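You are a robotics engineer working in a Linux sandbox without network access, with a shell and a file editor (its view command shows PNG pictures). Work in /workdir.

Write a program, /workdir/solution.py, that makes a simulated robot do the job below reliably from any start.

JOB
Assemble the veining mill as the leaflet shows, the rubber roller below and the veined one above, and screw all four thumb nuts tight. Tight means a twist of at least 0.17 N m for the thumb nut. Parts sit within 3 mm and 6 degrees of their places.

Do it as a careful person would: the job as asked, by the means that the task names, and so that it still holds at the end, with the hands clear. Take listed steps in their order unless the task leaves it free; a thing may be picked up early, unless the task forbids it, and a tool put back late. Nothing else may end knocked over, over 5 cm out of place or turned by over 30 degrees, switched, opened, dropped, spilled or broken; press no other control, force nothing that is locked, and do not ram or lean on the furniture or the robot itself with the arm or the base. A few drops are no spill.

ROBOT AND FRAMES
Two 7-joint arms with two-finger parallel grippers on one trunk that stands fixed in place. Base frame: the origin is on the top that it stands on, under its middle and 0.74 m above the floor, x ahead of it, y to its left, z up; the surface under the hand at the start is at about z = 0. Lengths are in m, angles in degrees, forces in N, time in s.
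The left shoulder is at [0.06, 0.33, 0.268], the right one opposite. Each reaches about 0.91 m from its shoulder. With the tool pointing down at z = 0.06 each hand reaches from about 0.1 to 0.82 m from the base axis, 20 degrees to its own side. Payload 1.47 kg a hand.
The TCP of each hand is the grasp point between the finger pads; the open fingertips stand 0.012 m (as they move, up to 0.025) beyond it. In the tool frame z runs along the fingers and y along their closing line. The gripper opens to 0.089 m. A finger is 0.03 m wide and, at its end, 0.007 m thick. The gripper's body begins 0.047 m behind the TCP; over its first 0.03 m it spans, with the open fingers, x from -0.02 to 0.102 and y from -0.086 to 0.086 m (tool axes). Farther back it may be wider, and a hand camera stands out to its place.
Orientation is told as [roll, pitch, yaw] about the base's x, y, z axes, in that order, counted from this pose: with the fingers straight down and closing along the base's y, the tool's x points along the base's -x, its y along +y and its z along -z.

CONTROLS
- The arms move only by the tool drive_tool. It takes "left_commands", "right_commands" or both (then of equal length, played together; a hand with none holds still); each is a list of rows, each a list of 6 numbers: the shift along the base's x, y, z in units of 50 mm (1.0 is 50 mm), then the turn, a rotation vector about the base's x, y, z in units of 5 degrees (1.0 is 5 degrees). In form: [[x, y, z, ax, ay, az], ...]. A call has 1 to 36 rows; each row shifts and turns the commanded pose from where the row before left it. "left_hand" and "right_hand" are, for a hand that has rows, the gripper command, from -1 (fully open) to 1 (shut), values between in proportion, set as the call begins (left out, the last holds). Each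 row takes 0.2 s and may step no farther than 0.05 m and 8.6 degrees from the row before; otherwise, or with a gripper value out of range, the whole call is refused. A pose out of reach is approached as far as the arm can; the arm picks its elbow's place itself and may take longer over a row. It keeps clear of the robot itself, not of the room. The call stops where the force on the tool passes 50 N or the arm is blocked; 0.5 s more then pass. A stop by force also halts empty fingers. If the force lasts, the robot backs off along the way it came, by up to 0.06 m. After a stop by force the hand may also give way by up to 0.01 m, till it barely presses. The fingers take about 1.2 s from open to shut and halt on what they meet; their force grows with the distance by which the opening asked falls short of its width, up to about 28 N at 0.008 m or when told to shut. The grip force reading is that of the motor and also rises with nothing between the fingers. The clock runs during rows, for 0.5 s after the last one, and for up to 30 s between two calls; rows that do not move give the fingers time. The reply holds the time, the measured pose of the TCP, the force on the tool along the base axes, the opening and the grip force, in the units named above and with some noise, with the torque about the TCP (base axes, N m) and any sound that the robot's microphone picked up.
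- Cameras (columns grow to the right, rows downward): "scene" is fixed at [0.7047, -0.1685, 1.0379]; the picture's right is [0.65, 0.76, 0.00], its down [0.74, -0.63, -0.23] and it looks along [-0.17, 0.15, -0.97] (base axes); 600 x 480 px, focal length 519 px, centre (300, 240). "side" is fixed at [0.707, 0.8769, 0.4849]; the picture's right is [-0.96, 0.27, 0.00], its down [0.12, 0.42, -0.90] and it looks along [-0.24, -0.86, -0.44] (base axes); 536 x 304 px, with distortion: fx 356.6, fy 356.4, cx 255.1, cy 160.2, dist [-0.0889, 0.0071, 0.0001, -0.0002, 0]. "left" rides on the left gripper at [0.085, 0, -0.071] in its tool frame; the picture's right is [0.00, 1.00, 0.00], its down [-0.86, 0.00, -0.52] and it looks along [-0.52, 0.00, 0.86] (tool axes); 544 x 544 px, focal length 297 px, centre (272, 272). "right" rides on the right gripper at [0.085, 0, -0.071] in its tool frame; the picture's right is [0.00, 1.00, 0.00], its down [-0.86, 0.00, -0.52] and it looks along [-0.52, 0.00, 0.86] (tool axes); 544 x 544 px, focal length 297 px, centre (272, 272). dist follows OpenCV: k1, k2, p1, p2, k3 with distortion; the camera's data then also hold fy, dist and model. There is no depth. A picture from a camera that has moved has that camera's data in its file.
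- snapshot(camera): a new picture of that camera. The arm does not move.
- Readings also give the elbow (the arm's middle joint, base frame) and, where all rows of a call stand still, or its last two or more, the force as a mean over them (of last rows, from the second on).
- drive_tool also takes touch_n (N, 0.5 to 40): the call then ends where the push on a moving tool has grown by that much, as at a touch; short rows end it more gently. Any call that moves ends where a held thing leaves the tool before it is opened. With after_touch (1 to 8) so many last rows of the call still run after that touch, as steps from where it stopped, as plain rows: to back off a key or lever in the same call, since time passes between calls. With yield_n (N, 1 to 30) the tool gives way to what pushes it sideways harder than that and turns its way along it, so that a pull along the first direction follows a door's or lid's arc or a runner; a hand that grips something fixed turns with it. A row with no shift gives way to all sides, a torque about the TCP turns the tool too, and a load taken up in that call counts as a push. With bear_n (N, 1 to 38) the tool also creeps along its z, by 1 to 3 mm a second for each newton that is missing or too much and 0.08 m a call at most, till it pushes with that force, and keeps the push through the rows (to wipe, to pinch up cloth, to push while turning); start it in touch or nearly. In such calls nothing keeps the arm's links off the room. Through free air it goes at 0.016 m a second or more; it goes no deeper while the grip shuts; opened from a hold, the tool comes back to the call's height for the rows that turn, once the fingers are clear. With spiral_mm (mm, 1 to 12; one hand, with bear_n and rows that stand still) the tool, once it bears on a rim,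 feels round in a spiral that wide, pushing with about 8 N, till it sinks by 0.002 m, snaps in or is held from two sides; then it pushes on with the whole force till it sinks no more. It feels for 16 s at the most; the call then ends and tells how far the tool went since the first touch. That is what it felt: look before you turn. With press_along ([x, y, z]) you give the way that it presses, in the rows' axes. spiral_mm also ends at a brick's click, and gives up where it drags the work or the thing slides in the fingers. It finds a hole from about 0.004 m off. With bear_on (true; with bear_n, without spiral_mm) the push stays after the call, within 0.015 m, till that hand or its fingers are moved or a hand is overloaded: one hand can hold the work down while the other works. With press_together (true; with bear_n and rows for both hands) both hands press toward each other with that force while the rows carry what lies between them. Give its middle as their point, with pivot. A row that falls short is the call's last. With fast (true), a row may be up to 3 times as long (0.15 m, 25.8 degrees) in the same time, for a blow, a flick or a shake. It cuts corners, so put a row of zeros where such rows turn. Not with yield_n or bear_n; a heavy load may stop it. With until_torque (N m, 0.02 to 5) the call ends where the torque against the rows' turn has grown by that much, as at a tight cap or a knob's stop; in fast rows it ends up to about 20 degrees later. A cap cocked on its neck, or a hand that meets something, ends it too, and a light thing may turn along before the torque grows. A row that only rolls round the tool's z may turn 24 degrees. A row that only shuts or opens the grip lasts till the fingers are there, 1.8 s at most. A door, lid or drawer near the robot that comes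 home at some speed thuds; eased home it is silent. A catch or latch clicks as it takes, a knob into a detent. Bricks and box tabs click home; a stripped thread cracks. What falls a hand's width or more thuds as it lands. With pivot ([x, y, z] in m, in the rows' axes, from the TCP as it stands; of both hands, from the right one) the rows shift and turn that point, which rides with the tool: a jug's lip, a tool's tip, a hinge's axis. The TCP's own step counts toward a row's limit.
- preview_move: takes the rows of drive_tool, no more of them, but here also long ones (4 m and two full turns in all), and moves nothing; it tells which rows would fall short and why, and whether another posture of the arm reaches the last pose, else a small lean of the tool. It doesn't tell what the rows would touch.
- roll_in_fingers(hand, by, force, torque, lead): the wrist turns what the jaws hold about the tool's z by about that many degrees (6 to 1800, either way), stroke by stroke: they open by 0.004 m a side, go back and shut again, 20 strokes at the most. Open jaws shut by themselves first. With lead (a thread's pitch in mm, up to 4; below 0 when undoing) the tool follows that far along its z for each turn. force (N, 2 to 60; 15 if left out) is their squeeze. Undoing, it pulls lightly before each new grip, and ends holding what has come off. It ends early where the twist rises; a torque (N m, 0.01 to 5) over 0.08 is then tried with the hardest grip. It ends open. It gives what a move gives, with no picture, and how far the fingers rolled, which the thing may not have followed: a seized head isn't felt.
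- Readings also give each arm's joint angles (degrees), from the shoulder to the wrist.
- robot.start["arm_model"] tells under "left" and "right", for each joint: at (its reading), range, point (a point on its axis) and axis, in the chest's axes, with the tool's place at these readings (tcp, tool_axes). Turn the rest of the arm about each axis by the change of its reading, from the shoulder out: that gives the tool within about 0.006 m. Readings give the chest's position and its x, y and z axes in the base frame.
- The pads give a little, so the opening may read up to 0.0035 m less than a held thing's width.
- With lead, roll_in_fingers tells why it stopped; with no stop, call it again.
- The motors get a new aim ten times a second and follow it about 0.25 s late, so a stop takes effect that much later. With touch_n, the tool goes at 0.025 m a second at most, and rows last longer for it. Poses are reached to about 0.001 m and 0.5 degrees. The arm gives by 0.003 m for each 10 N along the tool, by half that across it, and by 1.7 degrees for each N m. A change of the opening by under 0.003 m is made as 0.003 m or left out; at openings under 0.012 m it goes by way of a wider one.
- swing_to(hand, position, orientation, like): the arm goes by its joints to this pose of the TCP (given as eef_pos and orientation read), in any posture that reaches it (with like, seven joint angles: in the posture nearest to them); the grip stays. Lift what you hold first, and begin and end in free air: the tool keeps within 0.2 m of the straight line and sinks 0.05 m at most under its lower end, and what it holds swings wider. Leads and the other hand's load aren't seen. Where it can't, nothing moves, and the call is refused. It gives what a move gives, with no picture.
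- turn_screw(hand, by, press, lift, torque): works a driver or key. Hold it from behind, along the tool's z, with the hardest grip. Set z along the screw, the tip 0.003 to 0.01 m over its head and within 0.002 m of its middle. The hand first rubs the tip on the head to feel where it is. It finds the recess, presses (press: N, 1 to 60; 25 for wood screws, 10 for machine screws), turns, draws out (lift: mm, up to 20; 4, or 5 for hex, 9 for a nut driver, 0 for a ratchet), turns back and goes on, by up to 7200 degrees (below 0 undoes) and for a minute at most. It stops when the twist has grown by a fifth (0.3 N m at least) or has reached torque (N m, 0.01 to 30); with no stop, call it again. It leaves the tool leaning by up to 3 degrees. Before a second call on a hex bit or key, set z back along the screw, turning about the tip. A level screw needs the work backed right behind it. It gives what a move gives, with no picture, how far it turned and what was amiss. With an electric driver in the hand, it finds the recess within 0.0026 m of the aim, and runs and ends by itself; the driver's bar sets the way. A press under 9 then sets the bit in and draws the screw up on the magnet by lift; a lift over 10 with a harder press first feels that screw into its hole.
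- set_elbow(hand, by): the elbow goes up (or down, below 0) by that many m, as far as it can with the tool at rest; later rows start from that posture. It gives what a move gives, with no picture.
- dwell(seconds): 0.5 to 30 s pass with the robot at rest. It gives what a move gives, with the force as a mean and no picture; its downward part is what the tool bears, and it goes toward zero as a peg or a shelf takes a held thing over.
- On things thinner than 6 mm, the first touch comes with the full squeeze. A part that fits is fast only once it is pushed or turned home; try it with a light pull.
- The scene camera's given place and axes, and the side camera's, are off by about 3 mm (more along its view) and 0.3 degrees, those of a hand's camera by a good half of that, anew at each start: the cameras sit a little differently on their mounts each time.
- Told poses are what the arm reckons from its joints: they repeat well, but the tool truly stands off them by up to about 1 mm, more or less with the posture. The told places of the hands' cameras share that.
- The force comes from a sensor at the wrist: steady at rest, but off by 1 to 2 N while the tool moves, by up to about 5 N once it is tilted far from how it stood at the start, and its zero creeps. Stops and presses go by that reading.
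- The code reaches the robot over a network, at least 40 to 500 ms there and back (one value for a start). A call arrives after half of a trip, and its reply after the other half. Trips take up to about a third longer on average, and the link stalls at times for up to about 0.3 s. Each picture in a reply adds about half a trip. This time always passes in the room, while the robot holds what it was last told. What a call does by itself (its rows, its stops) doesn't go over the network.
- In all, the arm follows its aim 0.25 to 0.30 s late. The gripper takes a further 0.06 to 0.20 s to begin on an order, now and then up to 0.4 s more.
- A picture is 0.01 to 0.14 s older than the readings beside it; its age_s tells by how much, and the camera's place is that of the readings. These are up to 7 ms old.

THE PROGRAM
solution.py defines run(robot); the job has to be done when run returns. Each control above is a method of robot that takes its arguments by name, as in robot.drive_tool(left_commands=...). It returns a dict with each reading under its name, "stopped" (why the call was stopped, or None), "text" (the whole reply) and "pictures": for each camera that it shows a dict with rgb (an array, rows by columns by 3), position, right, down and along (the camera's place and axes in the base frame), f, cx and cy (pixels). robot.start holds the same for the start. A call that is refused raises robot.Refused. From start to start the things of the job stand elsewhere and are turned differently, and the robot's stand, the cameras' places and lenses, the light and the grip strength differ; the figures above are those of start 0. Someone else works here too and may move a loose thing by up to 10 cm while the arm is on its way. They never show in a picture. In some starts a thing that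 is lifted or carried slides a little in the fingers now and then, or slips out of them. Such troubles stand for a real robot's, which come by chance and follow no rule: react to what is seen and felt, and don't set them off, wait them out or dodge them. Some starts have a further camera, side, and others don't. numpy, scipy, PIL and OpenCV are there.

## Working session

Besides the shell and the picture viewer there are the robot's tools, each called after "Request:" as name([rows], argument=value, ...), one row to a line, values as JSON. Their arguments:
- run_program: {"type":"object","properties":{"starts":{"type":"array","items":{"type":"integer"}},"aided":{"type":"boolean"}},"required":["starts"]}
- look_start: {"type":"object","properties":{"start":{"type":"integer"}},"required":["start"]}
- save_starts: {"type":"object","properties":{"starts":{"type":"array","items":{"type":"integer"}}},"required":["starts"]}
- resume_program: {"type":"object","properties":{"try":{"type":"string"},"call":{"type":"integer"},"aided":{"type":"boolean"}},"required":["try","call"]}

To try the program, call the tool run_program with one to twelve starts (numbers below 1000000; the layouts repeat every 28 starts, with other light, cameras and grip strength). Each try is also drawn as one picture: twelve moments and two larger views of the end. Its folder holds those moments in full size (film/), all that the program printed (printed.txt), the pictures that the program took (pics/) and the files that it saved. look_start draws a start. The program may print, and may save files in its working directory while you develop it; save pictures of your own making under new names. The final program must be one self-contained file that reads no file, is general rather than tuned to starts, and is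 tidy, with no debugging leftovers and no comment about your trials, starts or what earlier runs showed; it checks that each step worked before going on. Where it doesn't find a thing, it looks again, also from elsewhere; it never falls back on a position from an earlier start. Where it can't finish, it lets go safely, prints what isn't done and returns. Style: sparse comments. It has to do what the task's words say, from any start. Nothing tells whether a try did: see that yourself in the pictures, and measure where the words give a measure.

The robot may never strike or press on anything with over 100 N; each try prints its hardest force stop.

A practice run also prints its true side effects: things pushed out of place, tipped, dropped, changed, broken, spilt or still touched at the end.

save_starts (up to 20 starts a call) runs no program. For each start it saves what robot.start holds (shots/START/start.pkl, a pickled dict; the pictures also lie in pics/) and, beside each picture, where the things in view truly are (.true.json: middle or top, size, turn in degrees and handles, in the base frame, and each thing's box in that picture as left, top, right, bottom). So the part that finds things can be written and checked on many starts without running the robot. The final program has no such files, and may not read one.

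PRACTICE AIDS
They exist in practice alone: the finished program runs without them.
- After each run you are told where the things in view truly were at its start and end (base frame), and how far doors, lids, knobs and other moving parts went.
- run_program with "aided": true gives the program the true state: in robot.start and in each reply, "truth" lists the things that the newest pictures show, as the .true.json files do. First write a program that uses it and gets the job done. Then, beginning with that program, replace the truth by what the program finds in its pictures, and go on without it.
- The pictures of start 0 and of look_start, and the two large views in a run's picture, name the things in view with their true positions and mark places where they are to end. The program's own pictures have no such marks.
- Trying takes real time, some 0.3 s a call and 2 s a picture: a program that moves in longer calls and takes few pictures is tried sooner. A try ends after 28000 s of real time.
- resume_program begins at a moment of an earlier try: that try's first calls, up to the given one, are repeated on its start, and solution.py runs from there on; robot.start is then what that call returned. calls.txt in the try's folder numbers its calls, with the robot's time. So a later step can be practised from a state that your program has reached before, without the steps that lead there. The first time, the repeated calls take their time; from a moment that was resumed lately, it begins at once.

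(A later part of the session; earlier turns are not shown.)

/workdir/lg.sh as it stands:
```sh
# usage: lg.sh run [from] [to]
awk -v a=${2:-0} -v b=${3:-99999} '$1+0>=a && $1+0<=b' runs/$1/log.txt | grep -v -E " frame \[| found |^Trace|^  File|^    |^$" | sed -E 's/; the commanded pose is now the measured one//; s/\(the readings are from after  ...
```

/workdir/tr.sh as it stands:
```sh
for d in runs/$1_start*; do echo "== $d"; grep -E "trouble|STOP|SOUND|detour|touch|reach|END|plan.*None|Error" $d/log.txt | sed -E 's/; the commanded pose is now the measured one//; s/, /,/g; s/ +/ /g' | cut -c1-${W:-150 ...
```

Request:
run_program(starts=[174,175,176,177,178,179,180,181,182,183,184,185])

```text
start 174: the program ran to its end; ended at 1889 s after 746 calls; force stops 0; side effects: none; picture: runs/049_start174/film.png
truly, at the start (base frame, m): feed plate middle [0.571, -0.125, 0.036], turned 131.0 degrees; bottom bearing middle [0.569, 0.14, 0.022], turned 84.0 degrees; middle bearing middle [0.61, 0.419, 0.03], turned -38.0 degrees; top bearing middle [0.442, 0.173, 0.02], turned 14.0 degrees; spring pad middle [0.515, 0.395, 0.015], turned 88.0 degrees; yoke bar middle [0.343, 0.261, 0.014], turned 57.0 degrees; feed plate middle [0.403, -0.137, 0.036], turned -111.0 degrees; bottom bearing middle [0.527, 0.231, 0.022], turned 63.0 degrees; middle bearing middle [0.292, 0.412, 0.03], turned -137.0 degrees; top bearing middle [0.35, 0.176, 0.02], turned -51.0 degrees; spring pad middle [0.396, 0.42, 0.015], turned 160.0 degrees; yoke bar middle [0.375, 0.338, 0.014], turned -70.0 degrees; rubber roller middle [0.597, -0.289, 0.029], turned -41.0 degrees; veined roller middle [0.388, -0.261, 0.033], turned 7.0 degrees; thumb nut middle [0.62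, 0.127, 0.017], turned 127.0 degrees; thumb nut middle [0.463, 0.416, 0.017], turned 56.0 degrees
truly, at the end (base frame, m): feed plate middle [0.381, 0.02, 0.05], turned 90.0 degrees; bottom bearing middle [0.425, -0.038, 0.036], turned 90.0 degrees; middle bearing middle [0.425, -0.038, 0.07], turned -90.0 degrees; top bearing middle [0.425, -0.038, 0.102], turned -90.0 degrees; spring pad middle [0.425, -0.038, 0.112], turned 11.0 degrees; yoke bar middle [0.425, -0.038, 0.123], turned 90.0 degrees; feed plate middle [0.469, 0.02, 0.05], turned 90.0 degrees; bottom bearing middle [0.425, 0.078, 0.036], turned 90.0 degrees; middle bearing middle [0.425, 0.078, 0.07], turned -90.0 degrees; top bearing middle [0.425, 0.078, 0.102], turned -90.0 degrees; spring pad middle [0.425, 0.078, 0.112], turned 109.0 degrees; yoke bar middle [0.425, 0.078, 0.123], turned -90.0 degrees; rubber roller middle [0.425, 0.02, 0.049], turned -90.0 degrees; veined roller middle [0.426, 0.033, 0.091], turned 90.0 degrees; thumb nut middle [0.451, 0.078, 0.135], turned 41.0 degrees; thumb nut middle [0.399, -0.038, 0.135], turned -100.0 degrees
undone []

start 175: the program ran to its end; ended at 1772 s after 774 calls; force stops 0; side effects: none; picture: runs/049_start175/film.png
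truly, at the start (base frame, m): feed plate middle [0.626, -0.023, 0.036], turned 104.0 degrees; bottom bearing middle [0.59, -0.123, 0.022], turned -52.0 degrees; middle bearing middle [0.535, -0.021, 0.03], turned 117.0 degrees; top bearing middle [0.579, 0.265, 0.02], turned -17.0 degrees; spring pad middle [0.31, 0.023, 0.015], turned -18.0 degrees; yoke bar middle [0.448, 0.376, 0.014], turned 178.0 degrees; feed plate middle [0.6, 0.063, 0.036], turned 167.0 degrees; bottom bearing middle [0.336, 0.239, 0.022], turned -53.0 degrees; middle bearing middle [0.547, 0.13, 0.03], turned -9.0 degrees; top bearing middle [0.486, 0.379, 0.02], turned -179.0 degrees; spring pad middle [0.632, 0.326, 0.015], turned 47.0 degrees; yoke bar middle [0.386, 0.441, 0.009], turned 37.0 degrees; rubber roller middle [0.486, -0.324, 0.029], turned -87.0 degrees; veined roller middle [0.415, -0.234, 0.043], turned 90.0 degrees; thumb nut middle [0.517, 0.187, 0.017], turned -138.0 degrees; thumb nut middle [0.448, 0.187, 0.017], turned -58.0 degrees
truly, at the end (base frame, m): feed plate middle [0.468, 0.02, 0.05], turned -90.0 degrees; bottom bearing middle [0.425, -0.038, 0.036], turned -90.0 degrees; middle bearing middle [0.425, -0.038, 0.07], turned 90.0 degrees; top bearing middle [0.425, -0.038, 0.102], turned -90.0 degrees; spring pad middle [0.425, -0.038, 0.112], turned -1.0 degrees; yoke bar middle [0.424, -0.038, 0.123], turned 90.0 degrees; feed plate middle [0.381, 0.02, 0.05], turned -90.0 degrees; bottom bearing middle [0.425, 0.078, 0.036], turned -90.0 degrees; middle bearing middle [0.425, 0.079, 0.07], turned -90.0 degrees; top bearing middle [0.425, 0.079, 0.102], turned 90.0 degrees; spring pad middle [0.425, 0.078, 0.112], turned 14.0 degrees; yoke bar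 middle [0.425, 0.078, 0.123], turned -90.0 degrees; rubber roller middle [0.425, 0.02, 0.049], turned 90.0 degrees; veined roller middle [0.425, 0.033, 0.091], turned 90.0 degrees; thumb nut middle [0.451, 0.078, 0.135], turned 123.0 degrees; thumb nut middle [0.451, -0.038, 0.135], turned -125.0 degrees
undone []

start 176: the program ran to its end; ended at 1685 s after 726 calls; force stops 0; side effects: none; picture: runs/049_start176/film.png
truly, at the start (base frame, m): feed plate middle [0.401, -0.15, 0.036], turned 1.0 degrees; bottom bearing middle [0.446, 0.297, 0.022], turned 98.0 degrees; middle bearing middle [0.536, 0.378, 0.03], turned -75.0 degrees; top bearing middle [0.354, 0.183, 0.02], turned -34.0 degrees; spring pad middle [0.536, 0.05, 0.015], turned -141.0 degrees; yoke bar middle [0.607, 0.404, 0.014], turned 33.0 degrees; feed plate middle [0.364, 0.266, 0.036], turned 90.0 degrees; bottom bearing middle [0.546, 0.231, 0.022], turned 117.0 degrees; middle bearing middle [0.632, 0.318, 0.03], turned -64.0 degrees; top bearing middle [0.294, 0.37, 0.02], turned -22.0 degrees; spring pad middle [0.451, 0.377, 0.015], turned 166.0 degrees; yoke bar middle [0.389, 0.352, 0.014], turned 80.0 degrees; rubber roller middle [0.595, -0.2, 0.029], turned 103.0 degrees; veined roller middle [0.473, -0.305, 0.033], turned 63.0 degrees; thumb nut middle [0.409, 0.428, 0.017], turned 134.0 degrees; thumb nut middle [0.314, 0.423, 0.017], turned 5.0 degrees
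truly, at the end (base frame, m): feed plate middle [0.469, 0.02, 0.05], turned 90.0 degrees; bottom bearing middle [0.425, 0.078, 0.036], turned 90.0 degrees; middle bearing middle [0.425, 0.078, 0.07], turned -90.0 degrees; top bearing middle [0.425, -0.038, 0.102], turned -90.0 degrees; spring pad middle [0.426, 0.078, 0.112], turned -134.0 degrees; yoke bar middle [0.425, -0.039, 0.123], turned 90.0 degrees; feed plate middle [0.381, 0.02, 0.05], turned 90.0 degrees; bottom bearing middle [0.425, -0.038, 0.036], turned 90.0 degrees; middle bearing middle [0.425, -0.038, 0.07], turned -90.0 degrees; top bearing middle [0.425, 0.078, 0.102], turned -90.0 degrees; spring pad middle [0.425, -0.038, 0.112], turned -162.0 degrees; yoke bar middle [0.425, 0.077, 0.123], turned 90.0 degrees; rubber roller middle [0.425, 0.02, 0.049], turned 90.0 degrees; veined roller middle [0.425, 0.032, 0.091], turned 90.0 degrees; thumb nut middle [0.451, 0.078, 0.135], turned 27.0 degrees; thumb nut middle [0.399, -0.038, 0.135], turned -163.0 degrees
undone []

start 177: the program ran to its end; ended at 1712 s after 736 calls; force stops 0; side effects: none; picture: runs/049_start177/film.png
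truly, at the start (base frame, m): feed plate middle [0.603, 0.037, 0.036], turned -101.0 degrees; bottom bearing middle [0.439, 0.237, 0.022], turned -143.0 degrees; middle bearing middle [0.396, 0.427, 0.03], turned 36.0 degrees; top bearing middle [0.532, 0.017, 0.02], turned -172.0 degrees; spring pad middle [0.322, 0.067, 0.015], turned -110.0 degrees; yoke bar middle [0.352, 0.323, 0.014], turned -136.0 degrees; feed plate middle [0.596, -0.162, 0.036], turned -14.0 degrees; bottom bearing middle [0.527, -0.054, 0.022], turned -174.0 degrees; middle bearing middle [0.448, 0.376, 0.03], turned 9.0 degrees; top bearing middle [0.451, 0.322, 0.02], turned -141.0 degrees; spring pad middle [0.537, 0.171, 0.015], turned -63.0 degrees; yoke bar middle [0.598, 0.178, 0.014], turned 157.0 degrees; rubber roller middle [0.566, -0.322, 0.029], turned -129.0 degrees; veined roller middle [0.415, -0.234, 0.043], turned 90.0 degrees; thumb nut middle [0.597, 0.313, 0.017], turned -152.0 degrees; thumb nut middle [0.297, 0.383, 0.017], turned -170.0 degrees
truly, at the end (base frame, m): feed plate middle [0.469, 0.02, 0.05], turned -90.0 degrees; bottom bearing middle [0.425, -0.038, 0.036], turned -90.0 degrees; middle bearing middle [0.425, 0.078, 0.07], turned 90.0 degrees; top bearing middle [0.425, 0.078, 0.102], turned -90.0 degrees; spring pad middle [0.425, 0.078, 0.112], turned -54.0 degrees; yoke bar middle [0.426, 0.078, 0.123], turned -90.0 degrees; feed plate middle [0.382, 0.02, 0.05], turned 90.0 degrees; bottom bearing middle [0.425, 0.078, 0.036], turned -90.0 degrees; middle bearing middle [0.425, -0.038, 0.07], turned -90.0 degrees; top bearing middle [0.425, -0.038, 0.102], turned 90.0 degrees; spring pad middle [0.425, -0.038, 0.112], turned -12.0 degrees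; yoke bar middle [0.425, -0.039, 0.123], turned -90.0 degrees; rubber roller middle [0.425, 0.02, 0.049], turned -90.0 degrees; veined roller middle [0.426, 0.033, 0.091], turned 90.0 degrees; thumb nut middle [0.399, -0.038, 0.135], turned 103.0 degrees; thumb nut middle [0.451, -0.038, 0.135], turned 102.0 degrees
undone []

start 178: the program ran to its end; ended at 1822 s after 707 calls; force stops 0; side effects: none; picture: runs/049_start178/film.png
truly, at the start (base frame, m): feed plate middle [0.613, -0.138, 0.036], turned -109.0 degrees; bottom bearing middle [0.521, 0.191, 0.022], turned -143.0 degrees; middle bearing middle [0.316, 0.046, 0.03], turned 3.0 degrees; top bearing middle [0.583, 0.317, 0.02], turned 180.0 degrees; spring pad middle [0.452, 0.186, 0.015], turned -163.0 degrees; yoke bar middle [0.386, 0.174, 0.014], turned 147.0 degrees; feed plate middle [0.575, 0.075, 0.036], turned 90.0 degrees; bottom bearing middle [0.632, -0.018, 0.022], turned -2.0 degrees; middle bearing middle [0.608, 0.418, 0.03], turned 133.0 degrees; top bearing middle [0.274, 0.362, 0.017], turned 26.0 degrees; spring pad middle [0.63, 0.356, 0.015], turned -126.0 degrees; yoke bar middle [0.544, 0.414, 0.014], turned 42.0 degrees; rubber roller middle [0.572, -0.255, 0.029], turned -147.0 degrees; veined roller middle [0.415, -0.234, 0.043], turned 90.0 degrees; thumb nut middle [0.196, 0.448, 0.008], turned -3.0 degrees; thumb nut middle [0.534, 0.348, 0.017], turned -135.0 degrees
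truly, at the end (base frame, m): feed plate middle [0.381, 0.02, 0.05], turned -90.0 degrees; bottom bearing middle [0.425, 0.078, 0.036], turned -90.0 degrees; middle bearing middle [0.426, 0.078, 0.07], turned 90.0 degrees; top bearing middle [0.425, -0.038, 0.102], turned 90.0 degrees; spring pad middle [0.425, -0.038, 0.112], turned -100.0 degrees; yoke bar middle [0.424, -0.038, 0.123], turned 90.0 degrees; feed plate middle [0.469, 0.02, 0.05], turned 90.0 degrees; bottom bearing middle [0.425, -0.038, 0.036], turned -90.0 degrees; middle bearing middle [0.425, -0.038, 0.07], turned 90.0 degrees; top bearing middle [0.425, 0.078, 0.102], turned -90.0 degrees; spring pad middle [0.425, 0.078, 0.112], turned -166.0 degrees; yoke bar middle [0.425, 0.078, 0.123], turned -90.0 degrees; rubber roller middle [0.425, 0.02, 0.049], turned -90.0 degrees; veined roller middle [0.425, 0.033, 0.091], turned 90.0 degrees; thumb nut middle [0.451, -0.038, 0.135], turned -127.0 degrees; thumb nut middle [0.399, 0.078, 0.135], turned 120.0 degrees
undone []

start 179: the program ran to its end; ended at 1875 s after 745 calls; force stops 0; side effects: none; picture: runs/049_start179/film.png
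truly, at the start (base frame, m): feed plate middle [0.55, -0.047, 0.036], turned 90.0 degrees; bottom bearing middle [0.633, 0.377, 0.022], turned -50.0 degrees; middle bearing middle [0.595, -0.144, 0.03], turned 22.0 degrees; top bearing middle [0.465, 0.242, 0.02], turned 110.0 degrees; spring pad middle [0.314, 0.094, 0.015], turned 131.0 degrees; yoke bar middle [0.506, 0.437, 0.011], turned 100.0 degrees; feed plate middle [0.61, 0.103, 0.036], turned 53.0 degrees; bottom bearing middle [0.34, 0.168, 0.022], turned -107.0 degrees; middle bearing middle [0.394, 0.243, 0.03], turned -65.0 degrees; top bearing middle [0.439, 0.36, 0.02], turned 172.0 degrees; spring pad middle [0.49, 0.159, 0.015], turned 132.0 degrees; yoke bar middle [0.284, 0.408, 0.013], turned 44.0 degrees; rubber roller middle [0.566, -0.267, 0.029], turned -169.0 degrees; veined roller middle [0.382, -0.28, 0.033], turned 56.0 degrees; thumb nut middle [0.525, 0.299, 0.017], turned -175.0 degrees; thumb nut middle [0.407, 0.182, 0.017], turned 22.0 degrees
truly, at the end (base frame, m): feed plate middle [0.469, 0.02, 0.05], turned 90.0 degrees; bottom bearing middle [0.425, -0.038, 0.036], turned -90.0 degrees; middle bearing middle [0.426, 0.078, 0.07], turned -90.0 degrees; top bearing middle [0.425, -0.038, 0.102], turned 90.0 degrees; spring pad middle [0.426, -0.038, 0.112], turned -174.0 degrees; yoke bar middle [0.425, -0.039, 0.123], turned -90.0 degrees; feed plate middle [0.381, 0.02, 0.05], turned 90.0 degrees; bottom bearing middle [0.426, 0.078, 0.036], turned -90.0 degrees; middle bearing middle [0.425, -0.038, 0.07], turned -90.0 degrees; top bearing middle [0.426, 0.078, 0.102], turned 90.0 degrees; spring pad middle [0.426, 0.078, 0.112], turned 113.0 degrees; yoke bar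 middle [0.426, 0.077, 0.123], turned 90.0 degrees; rubber roller middle [0.425, 0.02, 0.049], turned -90.0 degrees; veined roller middle [0.426, 0.032, 0.091], turned 90.0 degrees; thumb nut middle [0.451, -0.038, 0.135], turned 24.0 degrees; thumb nut middle [0.4, 0.078, 0.135], turned 29.0 degrees
undone []

start 180: the program ran to its end; ended at 1923 s after 768 calls; force stops 0; side effects: none; picture: runs/049_start180/film.png
truly, at the start (base frame, m): feed plate middle [0.549, -0.02, 0.036], turned -166.0 degrees; bottom bearing middle [0.568, 0.275, 0.022], turned -160.0 degrees; middle bearing middle [0.433, 0.371, 0.03], turned 1.0 degrees; top bearing middle [0.55, 0.153, 0.02], turned 24.0 degrees; spring pad middle [0.623, 0.259, 0.015], turned -139.0 degrees; yoke bar middle [0.461, 0.155, 0.014], turned 167.0 degrees; feed plate middle [0.622, 0.12, 0.036], turned -109.0 degrees; bottom bearing middle [0.504, 0.227, 0.022], turned -50.0 degrees; middle bearing middle [0.342, 0.187, 0.03], turned 138.0 degrees; top bearing middle [0.284, 0.28, 0.017], turned -106.0 degrees; spring pad middle [0.629, 0.211, 0.015], turned 51.0 degrees; yoke bar middle [0.299, 0.373, 0.014], turned 162.0 degrees; rubber roller middle [0.582, -0.13, 0.029], turned 160.0 degrees; veined roller middle [0.415, -0.234, 0.043], turned 90.0 degrees; thumb nut middle [0.404, 0.439, 0.011], turned -73.0 degrees; thumb nut middle [0.423, 0.271, 0.017], turned -124.0 degrees
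truly, at the end (base frame, m): feed plate middle [0.468, 0.02, 0.05], turned -90.0 degrees; bottom bearing middle [0.425, 0.078, 0.036], turned 90.0 degrees; middle bearing middle [0.425, 0.078, 0.07], turned 90.0 degrees; top bearing middle [0.424, -0.038, 0.102], turned 90.0 degrees; spring pad middle [0.424, -0.038, 0.112], turned 171.0 degrees; yoke bar middle [0.424, -0.038, 0.123], turned 90.0 degrees; feed plate middle [0.381, 0.02, 0.05], turned -90.0 degrees; bottom bearing middle [0.425, -0.038, 0.036], turned -90.0 degrees; middle bearing middle [0.425, -0.038, 0.07], turned -90.0 degrees; top bearing middle [0.425, 0.078, 0.102], turned -90.0 degrees; spring pad middle [0.425, 0.079, 0.112], turned 39.0 degrees; yoke bar middle [0.426, 0.078, 0.123], turned -90.0 degrees; rubber roller middle [0.424, 0.02, 0.049], turned 90.0 degrees; veined roller middle [0.425, 0.033, 0.091], turned 90.0 degrees; thumb nut middle [0.399, 0.078, 0.135], turned 157.0 degrees; thumb nut middle [0.45, -0.038, 0.135], turned 162.0 degrees
undone []

start 181: the program ran to its end; ended at 1954 s after 863 calls; force stops 0; side effects: none; picture: runs/049_start181/film.png
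truly, at the start (base frame, m): feed plate middle [0.611, -0.155, 0.036], turned -111.0 degrees; bottom bearing middle [0.635, 0.405, 0.022], turned -173.0 degrees; middle bearing middle [0.351, -0.125, 0.03], turned -111.0 degrees; top bearing middle [0.293, 0.311, 0.02], turned 56.0 degrees; spring pad middle [0.31, 0.146, 0.015], turned -17.0 degrees; yoke bar middle [0.534, 0.318, 0.014], turned 119.0 degrees; feed plate middle [0.446, 0.155, 0.036], turned 12.0 degrees; bottom bearing middle [0.462, 0.34, 0.022], turned -110.0 degrees; middle bearing middle [0.408, 0.278, 0.03], turned -65.0 degrees; top bearing middle [0.538, 0.093, 0.02], turned -64.0 degrees; spring pad middle [0.542, 0.171, 0.015], turned -61.0 degrees; yoke bar middle [0.311, 0.387, 0.014], turned -96.0 degrees; rubber roller middle [0.496, -0.32, 0.029], turned 96.0 degrees; veined roller middle [0.362, -0.281, 0.033], turned -158.0 degrees; thumb nut middle [0.48, 0.424, 0.017], turned -90.0 degrees; thumb nut middle [0.622, 0.264, 0.017], turned -74.0 degrees
truly, at the end (base frame, m): feed plate middle [0.38, 0.021, 0.05], turned -90.0 degrees; bottom bearing middle [0.424, 0.078, 0.036], turned 90.0 degrees; middle bearing middle [0.424, 0.079, 0.07], turned 90.0 degrees; top bearing middle [0.424, 0.079, 0.102], turned 90.0 degrees; spring pad middle [0.424, 0.078, 0.112], turned -20.0 degrees; yoke bar middle [0.424, -0.038, 0.123], turned 90.0 degrees; feed plate middle [0.468, 0.02, 0.05], turned -90.0 degrees; bottom bearing middle [0.424, -0.038, 0.036], turned -90.0 degrees; middle bearing middle [0.424, -0.038, 0.07], turned -90.0 degrees; top bearing middle [0.424, -0.038, 0.102], turned -90.0 degrees; spring pad middle [0.424, -0.038, 0.112], turned 1.0 degrees; yoke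 bar middle [0.424, 0.078, 0.123], turned 90.0 degrees; rubber roller middle [0.424, 0.02, 0.049], turned 90.0 degrees; veined roller middle [0.424, 0.033, 0.091], turned 90.0 degrees; thumb nut middle [0.45, -0.038, 0.135], turned 176.0 degrees; thumb nut middle [0.398, 0.078, 0.135], turned -81.0 degrees
undone []

start 182: the program ran to its end; ended at 2146 s after 1003 calls; force stops 0; side effects: none; picture: runs/049_start182/film.png
truly, at the start (base frame, m): feed plate middle [0.376, -0.168, 0.036], turned 94.0 degrees; bottom bearing middle [0.398, 0.19, 0.022], turned -11.0 degrees; middle bearing middle [0.616, 0.114, 0.03], turned 87.0 degrees; top bearing middle [0.322, -0.105, 0.02], turned -157.0 degrees; spring pad middle [0.575, 0.245, 0.015], turned -137.0 degrees; yoke bar middle [0.349, 0.317, 0.014], turned 111.0 degrees; feed plate middle [0.634, -0.036, 0.036], turned -93.0 degrees; bottom bearing middle [0.324, 0.136, 0.022], turned -127.0 degrees; middle bearing middle [0.454, 0.249, 0.03], turned 144.0 degrees; top bearing middle [0.559, 0.432, 0.017], turned 21.0 degrees; spring pad middle [0.531, 0.204, 0.015], turned 93.0 degrees; yoke bar middle [0.572, 0.163, 0.014], turned -86.0 degrees; rubber roller middle [0.609, -0.161, 0.029], turned -60.0 degrees; veined roller middle [0.377, -0.255, 0.033], turned -175.0 degrees; thumb nut middle [0.428, 0.344, 0.017], turned 169.0 degrees; thumb nut middle [0.48, 0.427, 0.017], turned 93.0 degrees
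truly, at the end (base frame, m): feed plate middle [0.469, 0.02, 0.05], turned 90.0 degrees; bottom bearing middle [0.425, -0.038, 0.036], turned -90.0 degrees; middle bearing middle [0.425, 0.078, 0.07], turned 90.0 degrees; top bearing middle [0.425, -0.038, 0.102], turned -90.0 degrees; spring pad middle [0.425, -0.038, 0.112], turned -94.0 degrees; yoke bar middle [0.425, 0.078, 0.123], turned 90.0 degrees; feed plate middle [0.381, 0.02, 0.05], turned -90.0 degrees; bottom bearing middle [0.425, 0.078, 0.036], turned 90.0 degrees; middle bearing middle [0.425, -0.038, 0.07], turned 90.0 degrees; top bearing middle [0.425, 0.078, 0.102], turned -90.0 degrees; spring pad middle [0.424, 0.078, 0.112], turned 77.0 degrees; yoke bar middle [0.424, -0.038, 0.123], turned -90.0 degrees; rubber roller middle [0.425, 0.02, 0.049], turned -90.0 degrees; veined roller middle [0.424, 0.032, 0.091], turned 90.0 degrees; thumb nut middle [0.451, 0.078, 0.135], turned 79.0 degrees; thumb nut middle [0.451, -0.038, 0.135], turned -43.0 degrees
undone []

start 183: the program ran to its end; ended at 1833 s after 731 calls; force stops 0; side effects: none; picture: runs/049_start183/film.png
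truly, at the start (base frame, m): feed plate middle [0.62, -0.18, 0.036], turned 87.0 degrees; bottom bearing middle [0.619, 0.338, 0.022], turned 146.0 degrees; middle bearing middle [0.44, -0.105, 0.03], turned -94.0 degrees; top bearing middle [0.626, 0.216, 0.02], turned 169.0 degrees; spring pad middle [0.311, -0.112, 0.015], turned -11.0 degrees; yoke bar middle [0.606, 0.27, 0.014], turned -113.0 degrees; feed plate middle [0.543, 0.071, 0.036], turned -152.0 degrees; bottom bearing middle [0.326, 0.42, 0.022], turned 27.0 degrees; middle bearing middle [0.277, 0.355, 0.026], turned -131.0 degrees; top bearing middle [0.404, 0.435, 0.017], turned -22.0 degrees; spring pad middle [0.487, 0.134, 0.015], turned -34.0 degrees; yoke bar middle [0.514, 0.438, 0.01], turned 78.0 degrees; rubber roller middle [0.535, -0.245, 0.033], turned 90.0 degrees; veined roller middle [0.386, -0.224, 0.033], turned -12.0 degrees; thumb nut middle [0.375, 0.152, 0.017], turned -128.0 degrees; thumb nut middle [0.491, 0.346, 0.017], turned 128.0 degrees
truly, at the end (base frame, m): feed plate middle [0.469, 0.02, 0.05], turned 90.0 degrees; bottom bearing middle [0.425, -0.038, 0.036], turned 90.0 degrees; middle bearing middle [0.425, -0.038, 0.07], turned -90.0 degrees; top bearing middle [0.425, -0.038, 0.102], turned 90.0 degrees; yoke bar middle [0.425, -0.039, 0.123], turned -90.0 degrees; feed plate middle [0.382, 0.02, 0.05], turned -90.0 degrees; bottom bearing middle [0.426, 0.078, 0.036], turned -90.0 degrees; middle bearing middle [0.426, 0.078, 0.07], turned -90.0 degrees; top bearing middle [0.426, 0.078, 0.102], turned -90.0 degrees; spring pad middle [0.425, 0.078, 0.112], turned -92.0 degrees; yoke bar middle [0.426, 0.078, 0.123], turned -90.0 degrees; rubber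 roller middle [0.426, 0.02, 0.049], turned 89.0 degrees; veined roller middle [0.426, 0.033, 0.091], turned 90.0 degrees; thumb nut middle [0.451, 0.078, 0.135], turned 160.0 degrees; thumb nut middle [0.451, -0.038, 0.135], turned 61.0 degrees; thumb nut middle [0.399, -0.038, 0.135], turned -123.0 degrees
undone []

start 184: the program ran to its end; ended at 2178 s after 783 calls; force stops 0; side effects: none; picture: runs/049_start184/film.png
truly, at the start (base frame, m): feed plate middle [0.55, -0.116, 0.036], turned 88.0 degrees; bottom bearing middle [0.605, 0.17, 0.022], turned -156.0 degrees; middle bearing middle [0.493, 0.433, 0.026], turned 1.0 degrees; top bearing middle [0.319, -0.041, 0.02], turned 3.0 degrees; spring pad middle [0.449, 0.35, 0.015], turned -142.0 degrees; yoke bar middle [0.365, 0.356, 0.014], turned 24.0 degrees; feed plate middle [0.611, -0.112, 0.036], turned 97.0 degrees; bottom bearing middle [0.642, 0.082, 0.02], turned 113.0 degrees; middle bearing middle [0.275, 0.334, 0.027], turned -134.0 degrees; top bearing middle [0.555, 0.29, 0.02], turned -40.0 degrees; spring pad middle [0.52, 0.119, 0.015], turned -90.0 degrees; yoke bar middle [0.61, 0.424, 0.014], turned -126.0 degrees; rubber roller middle [0.608, -0.366, 0.029], turned 23.0 degrees; veined roller middle [0.36, -0.261, 0.033], turned -159.0 degrees; thumb nut middle [0.557, 0.155, 0.017], turned -74.0 degrees; thumb nut middle [0.477, 0.282, 0.017], turned -167.0 degrees
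truly, at the end (base frame, m): feed plate middle [0.38, 0.02, 0.05], turned 90.0 degrees; bottom bearing middle [0.425, 0.078, 0.036], turned -90.0 degrees; middle bearing middle [0.425, -0.038, 0.07], turned -90.0 degrees; top bearing middle [0.424, -0.038, 0.102], turned 90.0 degrees; spring pad middle [0.424, -0.038, 0.112], turned -127.0 degrees; yoke bar middle [0.425, -0.038, 0.123], turned 90.0 degrees; feed plate middle [0.468, 0.02, 0.05], turned 90.0 degrees; bottom bearing middle [0.425, -0.038, 0.036], turned 90.0 degrees; middle bearing middle [0.425, 0.078, 0.07], turned -90.0 degrees; top bearing middle [0.424, 0.078, 0.102], turned -90.0 degrees; spring pad middle [0.424, 0.078, 0.112], turned -97.0 degrees; yoke bar middle [0.424, 0.078, 0.123], turned -90.0 degrees; rubber roller middle [0.425, 0.02, 0.049], turned 90.0 degrees; veined roller middle [0.424, 0.033, 0.091], turned 90.0 degrees; thumb nut middle [0.399, -0.038, 0.135], turned -166.0 degrees; thumb nut middle [0.451, -0.038, 0.135], turned -141.0 degrees
undone []

start 185: the program ran to its end; ended at 1889 s after 861 calls; force stops 0; side effects: none; picture: runs/049_start185/film.png
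truly, at the start (base frame, m): feed plate middle [0.586, -0.068, 0.036], turned 9.0 degrees; bottom bearing middle [0.333, 0.048, 0.022], turned -5.0 degrees; middle bearing middle [0.611, 0.003, 0.03], turned -53.0 degrees; top bearing middle [0.632, 0.077, 0.017], turned 90.0 degrees; spring pad middle [0.61, 0.148, 0.015], turned 0.0 degrees; yoke bar middle [0.317, 0.325, 0.014], turned 109.0 degrees; feed plate middle [0.554, 0.331, 0.036], turned -109.0 degrees; bottom bearing middle [0.378, 0.416, 0.022], turned -32.0 degrees; middle bearing middle [0.347, 0.211, 0.03], turned -45.0 degrees; top bearing middle [0.52, 0.242, 0.02], turned 55.0 degrees; spring pad middle [0.362, 0.144, 0.015], turned 129.0 degrees; yoke bar middle [0.401, 0.336, 0.014], turned 179.0 degrees; rubber roller middle [0.613, -0.262, 0.029], turned -126.0 degrees; veined roller middle [0.368, -0.263, 0.033], turned -170.0 degrees; thumb nut middle [0.643, 0.346, 0.012], turned 59.0 degrees; thumb nut middle [0.507, 0.399, 0.017], turned -27.0 degrees
truly, at the end (base frame, m): feed plate middle [0.469, 0.02, 0.05], turned 90.0 degrees; bottom bearing middle [0.425, -0.038, 0.036], turned -90.0 degrees; middle bearing middle [0.425, 0.078, 0.07], turned -90.0 degrees; top bearing middle [0.425, -0.038, 0.102], turned 90.0 degrees; spring pad middle [0.424, 0.078, 0.112], turned -12.0 degrees; yoke bar middle [0.425, 0.078, 0.123], turned 90.0 degrees; feed plate middle [0.381, 0.02, 0.05], turned -90.0 degrees; bottom bearing middle [0.425, 0.078, 0.036], turned -90.0 degrees; middle bearing middle [0.425, -0.038, 0.07], turned -90.0 degrees; top bearing middle [0.425, 0.078, 0.102], turned 90.0 degrees; spring pad middle [0.424, -0.038, 0.112], turned 27.0 degrees; yoke bar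 middle [0.425, -0.038, 0.123], turned -90.0 degrees; rubber roller middle [0.426, 0.02, 0.049], turned -90.0 degrees; veined roller middle [0.425, 0.033, 0.091], turned 90.0 degrees; thumb nut middle [0.399, 0.078, 0.135], turned -112.0 degrees; thumb nut middle [0.399, -0.038, 0.135], turned -161.0 degrees
undone []
```

```bash
cd /workdir; W=150 sh tr.sh 049 | uniq -f2 -c | head -70; python slips.py 049 | tail -30; grep -A14 "===== spring pad" runs/049_start183/log.txt | cut -c1-150 | head -40
```

```text
      1 == runs/049_start174
      1  2 5.3 STOP straightened left [47.3,-30.4,-25.9,129.3,-13.1,78.7,-152.8] 
      1  195 371.3 trouble the part is not where it was 
      1  746 1889.1 END [] 166.752959834 
      1 == runs/049_start175
      1  206 349.7 trouble the part is not where it was 
      1  774 1771.4 END [] 160.531359194 
      1 == runs/049_start176
      1  726 1685.3 END [] 97.700015025 
      1 == runs/049_start177
      1  203 337.7 trouble the part is not where it was 
      1  736 1712.1 END [] 109.921716364 
      1 == runs/049_start178
      1  707 1822.0 END [] 151.890207035 
      1 == runs/049_start179
      1  2 5.7 STOP straightened left [29.7,-24.8,-10.9,126.4,-4.7,78.1,-159.4] 
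      1  422 824.8 trouble the fingers missed the part 
      1  745 1875.1 END [] 119.448447373 
      1 == runs/049_start180
      1  181 342.9 trouble the part is not where it was 
      1  432 829.5 STOP stopped in row 10 (left hand): the held thing left the tool 
      1  432 829.5 trouble the part slipped out 
      1  768 1922.5 END [] 138.419093244 
      1 == runs/049_start181
      1  298 528.0 STOP stopped in row 7 (left hand): the held thing left the tool 
      1  298 528.0 trouble the part slipped out 
      1  395 692.0 trouble the part is not where it was 
      1  488 854.1 STOP stopped in row 11 (left hand): the held thing left the tool 
      1  488 854.1 trouble the part slipped out 
      1  544 949.5 STOP stopped in row 6 (left hand): the held thing left the tool 
      1  544 949.5 trouble the part slipped out 
      1  863 1954.2 END [] 155.069546911 
      1 == runs/049_start182
      1  337 554.9 trouble the part does not go in 
      1  444 753.6 STOP stopped in row 7 (left hand): the held thing left the tool 
      1  444 753.6 trouble the part slipped out 
      1  554 936.8 STOP stopped in row 5 (left hand): the held thing left the tool 
      1  554 936.8 trouble the part slipped out 
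      1  589 998.2 STOP stopped in row 3 (left hand): the held thing left the tool 
      1  589 998.2 trouble the part slipped out 
      1  889 1844.5 trouble the part has turned in the fingers 
      1 1003 2146.3 END [] 292.646257308 
      1 == runs/049_start183
      1  731 1833.4 END [] 141.659925779 
      1 == runs/049_start184
      1  2 5.7 STOP straightened left [40.0,-31.1,-21.8,134.0,-11.6,75.4,-155.9] 
      1  88 179.3 trouble the part is not where it was 
      1  783 2177.9 END [] 188.424138514 
      1 == runs/049_start185
      1  195 323.7 STOP stopped in row 8 (left hand): the held thing left the tool 
      1  195 323.7 trouble the part slipped out 
      1  284 486.4 STOP stopped in row 6 (left hand): the held thing left the tool 
      1  284 486.4 trouble the part slipped out 
      1  496 847.2 STOP stopped in row 15 (left hand): the held thing left the tool 
      1  496 847.2 trouble the part slipped out 
      1  861 1888.9 END [] 159.196116542 
bottom bearing  049_start185  dt 3.7 up  32 gone 143 at [405. 275.] w  0 -> [-20.  62.] d65 tilt 21
middle bearing  049_start185  dt 6.5 up  32 gone 247 at [548.  68.] w  0 -> [-1. 43.] d43 tilt 0
top bearing     049_start181  dt 7.4 up 130 gone 190 at [431. 172.] w  0 -> [-8.  0.] d8 tilt 0
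top bearing     049_start182  dt10.7 up  42 gone 585 at [ 425. -131.] w  0 -> [ 3. -1.] d3 tilt 0
yoke bar        049_start180  dt 5.3 up  74 gone 184 at [399. 226.] w  0 -> [-2. 38.] d38 tilt 1
yoke bar        049_start181  dt 1.9 up  49 gone   0 at [310. 387.] w  0 -> [ 1. -1.] d1 tilt 1
yoke bar        049_start181  dt 4.7 up  31 gone 209 at [548. 110.] w  0 -> [-3. 46.] d46 tilt 3
yoke bar        049_start182  dt 6.8 up  32 gone 325 at [567.  76.] w  0 -> [ 0. 44.] d44 tilt 1
yoke bar        049_start182  dt 8.4 up  55 gone 285 at [ 409. -128.] w  0 -> [16. -1.] d16 tilt 0
yoke bar        049_start185  dt 8.7 up  32 gone 493 at [ 566. -128.] w  0 -> [-1. 18.] d18 tilt 1
 361  698.1 ===== spring pad [-58.   0.  98.] 
 361  698.1 plan spring pad True ('right', 0.4, 0.034, [311.2, -112.7, 38.0, 180.0, -0.0, -41.4], [-0.0, -0.0, 29.0, -180.0, 0.0, -90.0], [425.3, -38.
 367  709.2 hover [-0.     -0.0005  0.    ] 0.0 0.75 <o035>
 369  714.7 gripped 0.0176 28.3 [0.1, -0.4, 0.2, -0.1, 0.1, -0.0] [ 0.1 -0.1  0.4] 
 369  714.7 legs [[425.3, -127.9, 56.0, 180.0, -0.0, -0.0], [425.3, -38.0, 194.0, 180.0, -0.0, -0.0]] 
 376  725.9 in hand [-0.0, -0.0, 0.0] [-0.   -0.19 -0.66] 0.68 <o036>
 376  725.9 frame [0.5, 0.5, -0.3, 0.0, 0.0, -0.1] 0.49 
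 377  727.9 lag [0.3 0.2] 
 379  732.0 down False height 0.4 stop 1.0 [0.7 0.1] [ 0.4 -0.1] [-0.1 -0.3  2.2] 
 383  735.8 frame [0.3, 0.4, -0.2, 0.0, 0.0, -0.1] 0.52 
 383  735.8 seated [0.2, -0.7, 2.0, 0.3, 0.4, 0.0] 0.58 <o037>
 383  735.8 ===== spring pad [58.  0. 98.] 
 383  735.8 plan spring pad True ('left', 1.3, 0.034, [488.8, 134.6, 37.9, -180.0, 5.0, 53.3], [0.0, 2.1, 28.9, 180.0, 5.0, 90.0], [427.4, 78.0, 137.4
 389  747.3 hover [-0.0006  0.0011 -0.    ] 0.0 0.73 <o038>
 391  752.8 gripped 0.0168 28.2 [0.3, -0.2, 0.1, 0.0, -0.1, 0.0] [-0.1 -0.3  0.2] 
 391  752.8 legs [[427.4, 78.0, 194.0, 180.0, 5.0, -0.0]] 
 396  761.7 in hand [0.0, -0.0, -0.0] [-0.    0.12  0.49] 0.59 <o039>
 396  761.7 frame [-0.0, 0.6, -0.3, 0.0, -0.0, 0.3] 0.45 
 397  763.6 lag [-0.8  0.1] 
 399  766.3 down False height 2.9 stop 2.0 [-0.   0.1] [ 0.7 -0.1] [-0.5 -0.1  2.4] 
 403  769.9 frame [0.0, 0.5, -0.2, 0.0, -0.0, 0.2] 0.47 
 403  769.9 seated [-0.4, 0.7, 1.1, -0.4, -0.4, 0.0] 0.45 <o040>
 403  769.9 ===== yoke bar [-58.   0. 110.] 
 414  786.2 inspect yoke bar [0.5142 0.438  0.0099] 24 0.48 
 414  786.2 plan yoke bar True ('left', 0.2, 0.034, [606.4, 269.9, 36.5, 180.0, 0.0, -22.9], [0.0, 0.0, 27.5, 180.0, 0.0, 90.0], [425.3, -38.0, 146.5,
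 419  799.8 hover [-0.     -0.0001 -0.    ] 0.3 0.5 <o041>
```

View /workdir/runs/049_start183/film.png

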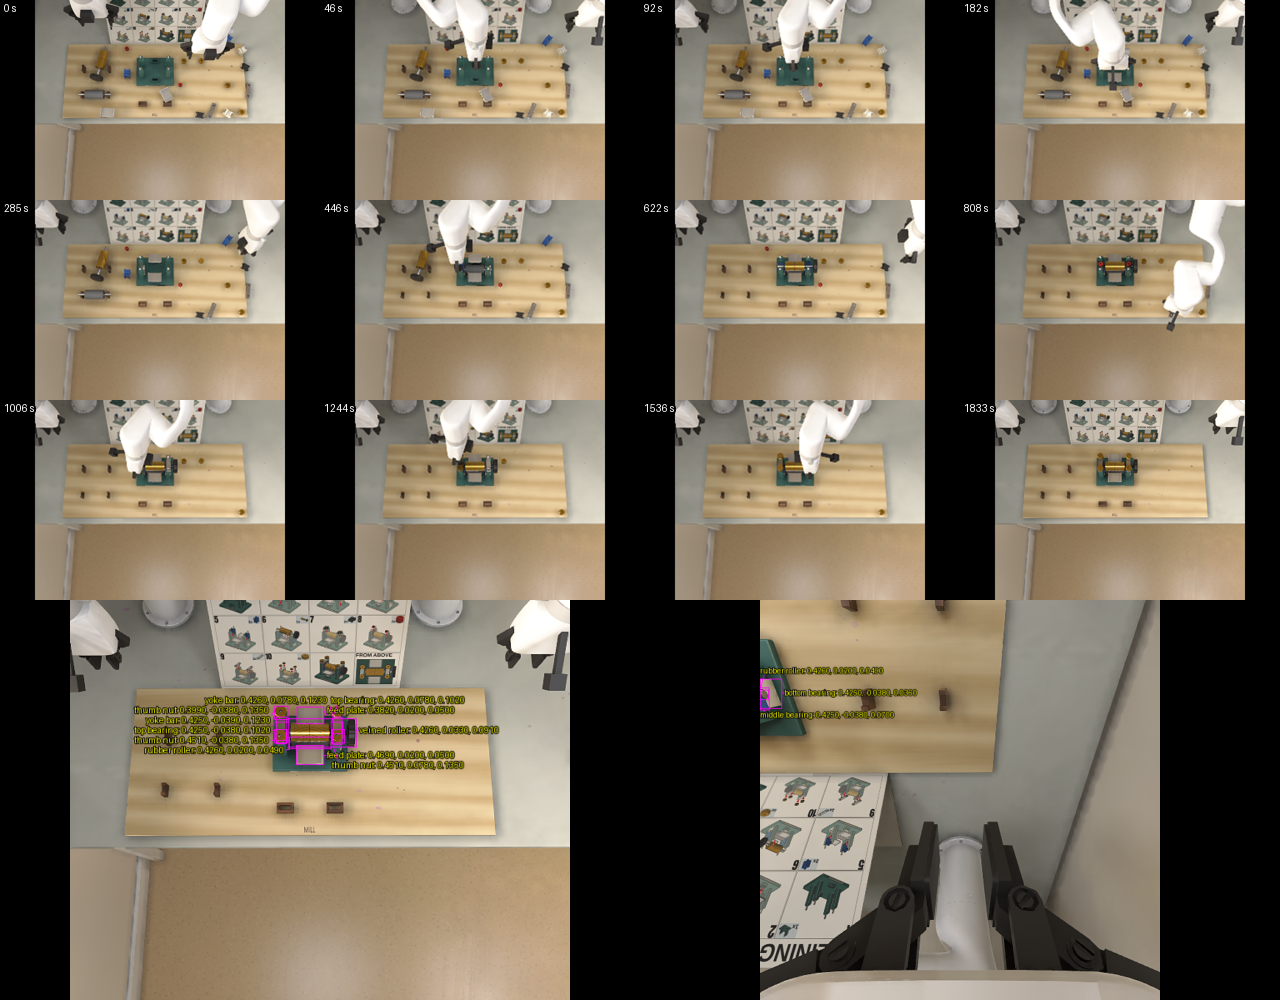

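```bash
cd /workdir; for d in runs/049_*; do echo $d $(grep -c "0.21} .*twist" $d/log.txt) $(grep -c "stroke" $d/log.txt); done; grep stroke runs/049_start174/log.txt | tail -6 | cut -c1-190; W=170 sh lg.sh 049_start182 255 375 | cut -c1-170 | head -70
```

```text
runs/049_start174 4 60
runs/049_start175 4 60
runs/049_start176 4 60
runs/049_start177 4 62
runs/049_start178 4 60
runs/049_start179 4 60
runs/049_start180 4 60
runs/049_start181 4 60
runs/049_start182 4 60
runs/049_start183 4 60
runs/049_start184 4 60
runs/049_start185 4 60
 725 1806.5 stroke 1.5 {'lead': 1.0, 'torque': 0.12}  180.0 [-0.1  1.5 31.4] [ 21.8 -55.1] 
 728 1819.1 stroke 1.0 {'lead': 1.0, 'torque': 0.12}  180.0 [ 0.2  0.9 30.4] [ 21.5 -55.2] 
 731 1831.9 stroke 0.5 {'lead': 1.0, 'torque': 0.12}  180.0 [-0.1  0.4 30.3] [ 21.3 -54.6] 
 734 1848.4 stroke -0.0 {'lead': 1.0, 'torque': 0.12} the twist at the wrist rose to 1.0 [-0.  -0.2 29.6] [ 15.2 117.4] 
 737 1863.8 stroke 0.0 {'torque': 0.3} the twist at the wrist rose to 10.0 [-0.1 -0.2 29.5] [ 15.7 102.8] 
 740 1879.9 stroke 0.0 {'torque': 0.21} the twist at the wrist rose to 21.0 [-0.2 -0.3 29.6] [ 15.7 103.6] 
 257 446.5 hover [-0.0001 0.0001 -0. ] 0.2 0.65 <o017>
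 259 451.6 gripped 0.0239 28.0 [-0.1,-0.6,-0.2,0.1,0,-0.2] [0.2 0.3 0.6] 
 259 451.6 legs [[548.4,172,95,180,-0,0],[548.6,-131,95,180,-0,0],[425.1,-131,95,180,-0,0],[425,-37.5,218,180,-0,0]] 
 268 470.3 in hand [-0,-0,0] [-0. 0.33 0.17] 0.59 <o018>
 269 471.9 lag [-0.1 0.2] 
 271 478.5 down True height 5.4 stop -0.0 [ 0.9 -0.2] [ 0.9 -0.4] [-0.7 0.8 0.9] 
 273 480.8 down True height 5.4 stop -0.0 [ 0. -0.1] [ 0.9 -0.5] [-0.7 0.6 0.9] 
 275 483.0 down True height 5.3 stop -0.0 [-0.4 -0.6] [ 0.8 -0.8] [-1.6 1.1 0. ] 
 277 485.2 down True height 5.2 stop -0.0 [0. 0.] [ 0.8 -0.8] [-0.6 0.8 0.4] 
 279 487.8 down True height 5.5 stop -0.0 [ 1.5 -0.5] [ 0.3 -0.7] [2.7 0.4 0.2] 
 281 489.9 down True height 5.4 stop -0.0 [0.6 0. ] [ 0.4 -0.7] [-0.1 0.6 0.8] 
 283 492.4 down True height 5.4 stop -0.0 [ 0.2 -0.8] [0.2 0.2] [-0.3 -0.5 0.6] 
 285 494.5 down True height 5.5 stop -0.0 [ 0.6 -0.1] [0.8 0.1] [-0.4 0.4 0.6] 
 287 496.7 down True height 5.8 stop -0.0 [0.6 0.4] [ 0.6 -1. ] [0. 1.4 0.8] 
 289 499.0 down True height 5.8 stop -0.0 [0.1 0. ] [ 0.7 -1. ] [-0.1 0.4 0.8] 
 291 501.4 down True height 5.6 stop -0.0 [ 0. -0.5] [0.9 0.2] [-0.9 -0.8 0.9] 
 293 503.6 down True height 5.6 stop -0.0 [0. 0.] [0.9 0.2] [-0.4 -0.2 0.8] 
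 295 506.1 down True height 5.3 stop -0.0 [1.2 0. ] [ 0.4 -1. ] [0.8 0.4 0.8] 
 297 508.4 down True height 5.3 stop -0.0 [0.2 0. ] [ 0.4 -1. ] [0. 0.2 0.5] 
 299 510.9 down True height 5.6 stop -0.0 [ 1.1 -0.5] [0.3 0.2] [0.4 0.1 1. ] 
 301 513.2 down True height 5.6 stop -0.0 [ 0.3 -0.3] [ 0.5 -0.1] [-0.2 0.6 1. ] 
 303 515.5 down True height 5.5 stop -0.0 [0. 0.3] [ 0.9 -0.7] [-0.8 0.6 0.5] 
 305 517.8 down True height 5.5 stop -0.0 [0. 0.] [ 0.9 -0.7] [-0.6 0.5 0.7] 
 307 519.9 down True height 5.4 stop -0.0 [-1.6 -0.6] [ 0.8 -0.8] [-2.9 1. 0.9] 
 309 522.1 down True height 5.5 stop -0.0 [-0.6 0. ] [ 0.8 -0.8] [-1.4 0.5 0.1] 
 311 524.8 down True height 5.5 stop -0.0 [ 2.6 -0.3] [ 0.2 -0.5] [ 2.5 -0.1 0.1] 
 313 527.1 down True height 5.5 stop -0.0 [ 1.6 -0.2] [ 0.2 -0.7] [2.9 0.1 0.5] 
 315 529.6 down True height 5.5 stop -0.0 [ 0.2 -2. ] [0.2 0.2] [ 2. -1.2 -0.1] 
 317 532.2 down True height 5.5 stop -0.0 [ 0. -1.] [0.2 0.2] [ 1.5 -1.7 0.2] 
 319 534.4 down True height 5.6 stop -0.0 [0.6 1.7] [ 0.6 -0.9] [-0.5 2.4 1.5] 
 321 536.6 down True height 5.6 stop -0.0 [0. 0.7] [ 0.6 -0.9] [0.2 0.8 0.8] 
 323 539.1 down True height 5.5 stop -0.0 [-0.7 -1.7] [ 1. -0.2] [-2.3 -1.6 0. ] 
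 325 541.2 down True height 5.4 stop -0.0 [-0.1 -0.7] [ 0.9 -0.2] [-0.9 0.1 0.3] 
 327 543.7 down True height 5.5 stop -0.0 [2. 1.2] [ 0.3 -0.7] [ 2.1 0.5 -0.3] 
 329 546.0 down True height 5.5 stop -0.0 [0.9 0.1] [ 0.2 -0.8] [0.8 0.7 0.6] 
 331 548.5 down True height 5.7 stop -0.0 [ 1.7 -1.2] [0. 0.3] [ 3.3 -2.1 -0.5] 
 333 550.7 down True height 5.5 stop -0.0 [ 0.9 -0.4] [0.2 0.1] [0.7 0.2 0.8] 
 335 552.8 down True height 5.8 stop -0.0 [-0.8 1. ] [ 0.9 -0.9] [-3. 3.5 1.7] 
 337 554.9 down True height 5.8 stop -0.0 [-0.2 0.1] [ 0.7 -0.8] [-0.6 1. 0.9] 
 337 554.9 trouble the part does not go in 
 337 554.9 legs [[453.6,249.5,218,-180,0,-125.9]] 
 342 568.2 in hand [0,-0,-0] [-0.01 0.26 5.71] 0.59 <o019>
 343 571.4 stand True [-0.2,-0.4,0.5,0.1,-0,0.1] [-0.1 0.3 1. ] 
 356 586.5 inspect middle bearing [0.4543 0.249 0.0295] 0 0.56 
 356 586.5 plan middle bearing True ('left',0.1,0.04,[454.3,249,63,180,0,54],[-0,-0,54,-180,0,-90],[425,-37.5,102.5,180,-0,0]) 
 361 597.9 hover [ 0.0003 -0. -0. ] 0.2 0.58 <o020>
 363 602.9 gripped 0.0239 27.7 [0.3,0.4,0.2,-0,0.1,0] [0.5 0.2 0. ] 
 363 602.9 legs [[548.4,172,95,180,-0,0],[548.6,-131,95,180,-0,0],[425.1,-131,95,180,-0,0],[425,-37.5,218,180,-0,0]] 
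 372 619.8 in hand [0,0,-0] [-0.01 0.3 0.12] 0.54 <o021>
 373 621.5 lag [ 0.4 -0.1] 
 375 628.5 down False height 0.6 stop -0.0 [ 0.4 -0.5] [-0.1 -0.4] [0.6 0.8 3.9] 
```

```bash
cd /workdir; W=170 sh lg.sh 049_start182 860 925 | grep -v stroke | head -30; echo; W=170 sh lg.sh 049_start179 395 450 | head -30; grep -n -i -E "far|went|turned" runs/049_start174/printed.txt | head
```

```text
 875 1813.8 seated [0,0.1,-1.5,-0.6,0.1,-0] 0.59 <o058>
 875 1813.8 ===== thumb nut [ 58. 26. 119.] 
 875 1813.8 plan thumb nut True ('left',5.6,0.04,[410.9,449,33,180,35.7,107.1],[-0,-11.3,28.8,180,-20,90],[387.7,78.5,156.8,180,-20,0]) 
 880 1827.2 hover [ 0.0014 0.0005 -0. ] 2.1 0.5 <o059>
 882 1832.3 gripped 0.0239 27.8 [0.2,0.4,0.8,0.2,-0.1,0.1] [-0.2 0.7 0.2] 
 882 1832.3 legs [[382.2,171.7,88.1,180,-20,0],[387.7,78.5,197.1,180,-20,0]] 
 889 1844.5 in hand [0,14.3,0] [0.31 0.32 1.84] 0.56 <o060>
 889 1844.5 trouble the part has turned in the fingers 
 889 1844.5 legs [[411.9,449.4,197.1,180,35.7,109.1]] 
 894 1857.6 in hand [0,15.4,0] [0.44 0.31 0.42] 0.63 <o061>
 895 1861.0 stand True [0.8,-0.6,0.3,-0.2,0.2,0.1] [-0.1 0.5 0.2] 
 908 1878.9 inspect thumb nut [0.4145 0.4396 0.0105] 42 0.64 
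 908 1878.9 plan thumb nut True ('left',3.4,0.04,[412.5,449.3,32.3,-171.9,11.2,121],[-0,-7.4,30.3,180,-30,90],[428.5,354,39.5,180,-30,119.4]) 
 913 1886.7 hover [0.0001 0.0004 0. ] 0.3 0.72 <o062>
 915 1891.6 gripped 0.0247 27.9 [0.3,0.2,0.3,0.2,-0,0.2] [-0.1 -0.2 -0.3] 
 915 1891.6 legs [[428.5,354,59.4,180,-30,119.4]] 
 920 1897.4 in hand [-0,-0,-0] [-0. 0.29 -0.71] 0.59 <o063>
 921 1900.4 stand True [-0.1,0.3,-0.2,0.3,0.1,-0.1] [0. 0.1 0.5] 

 399 783.2 in hand [-0,0,0] [-0. -0.03 -0.46] 0.61 <o041>
 400 786.8 stand False [0.3,-0.6,0.8,-0,-0.3,0] [-0.3 -0.1 1.7] 
 413 804.8 inspect yoke bar [0.4258 0.3395 0.0134] 1 0.6 
 413 804.8 plan yoke bar True ('left',0.4,0.034,[425.8,339.5,36.5,180,-0,134],[-0,-0,27.5,-180,0,-90],[425.1,77.6,146.5,180,-0,-0]) 
 418 816.2 hover [-0.0003 0.0002 -0. ] 0.1 0.62 <o042>
 420 822.0 gripped 0.0 19.5 [-0,-0.2,-0,0.1,0.1,0.2] [0.1 0.3 0.2] 
 422 824.8 trouble the fingers missed the part 
 444 866.8 inspect yoke bar [0.4075 0.2411 0.013 ] 1 0.61 
 444 866.8 plan yoke bar True ('left',0.2,0.034,[407.5,241.1,36.5,-180,0,-41.5],[0,0,27.5,180,0,90],[425.1,77.6,146.5,180,-0,-0]) 
 449 879.7 hover [ 0.0002 -0.0004 -0. ] 0.1 0.61 <o043>
```

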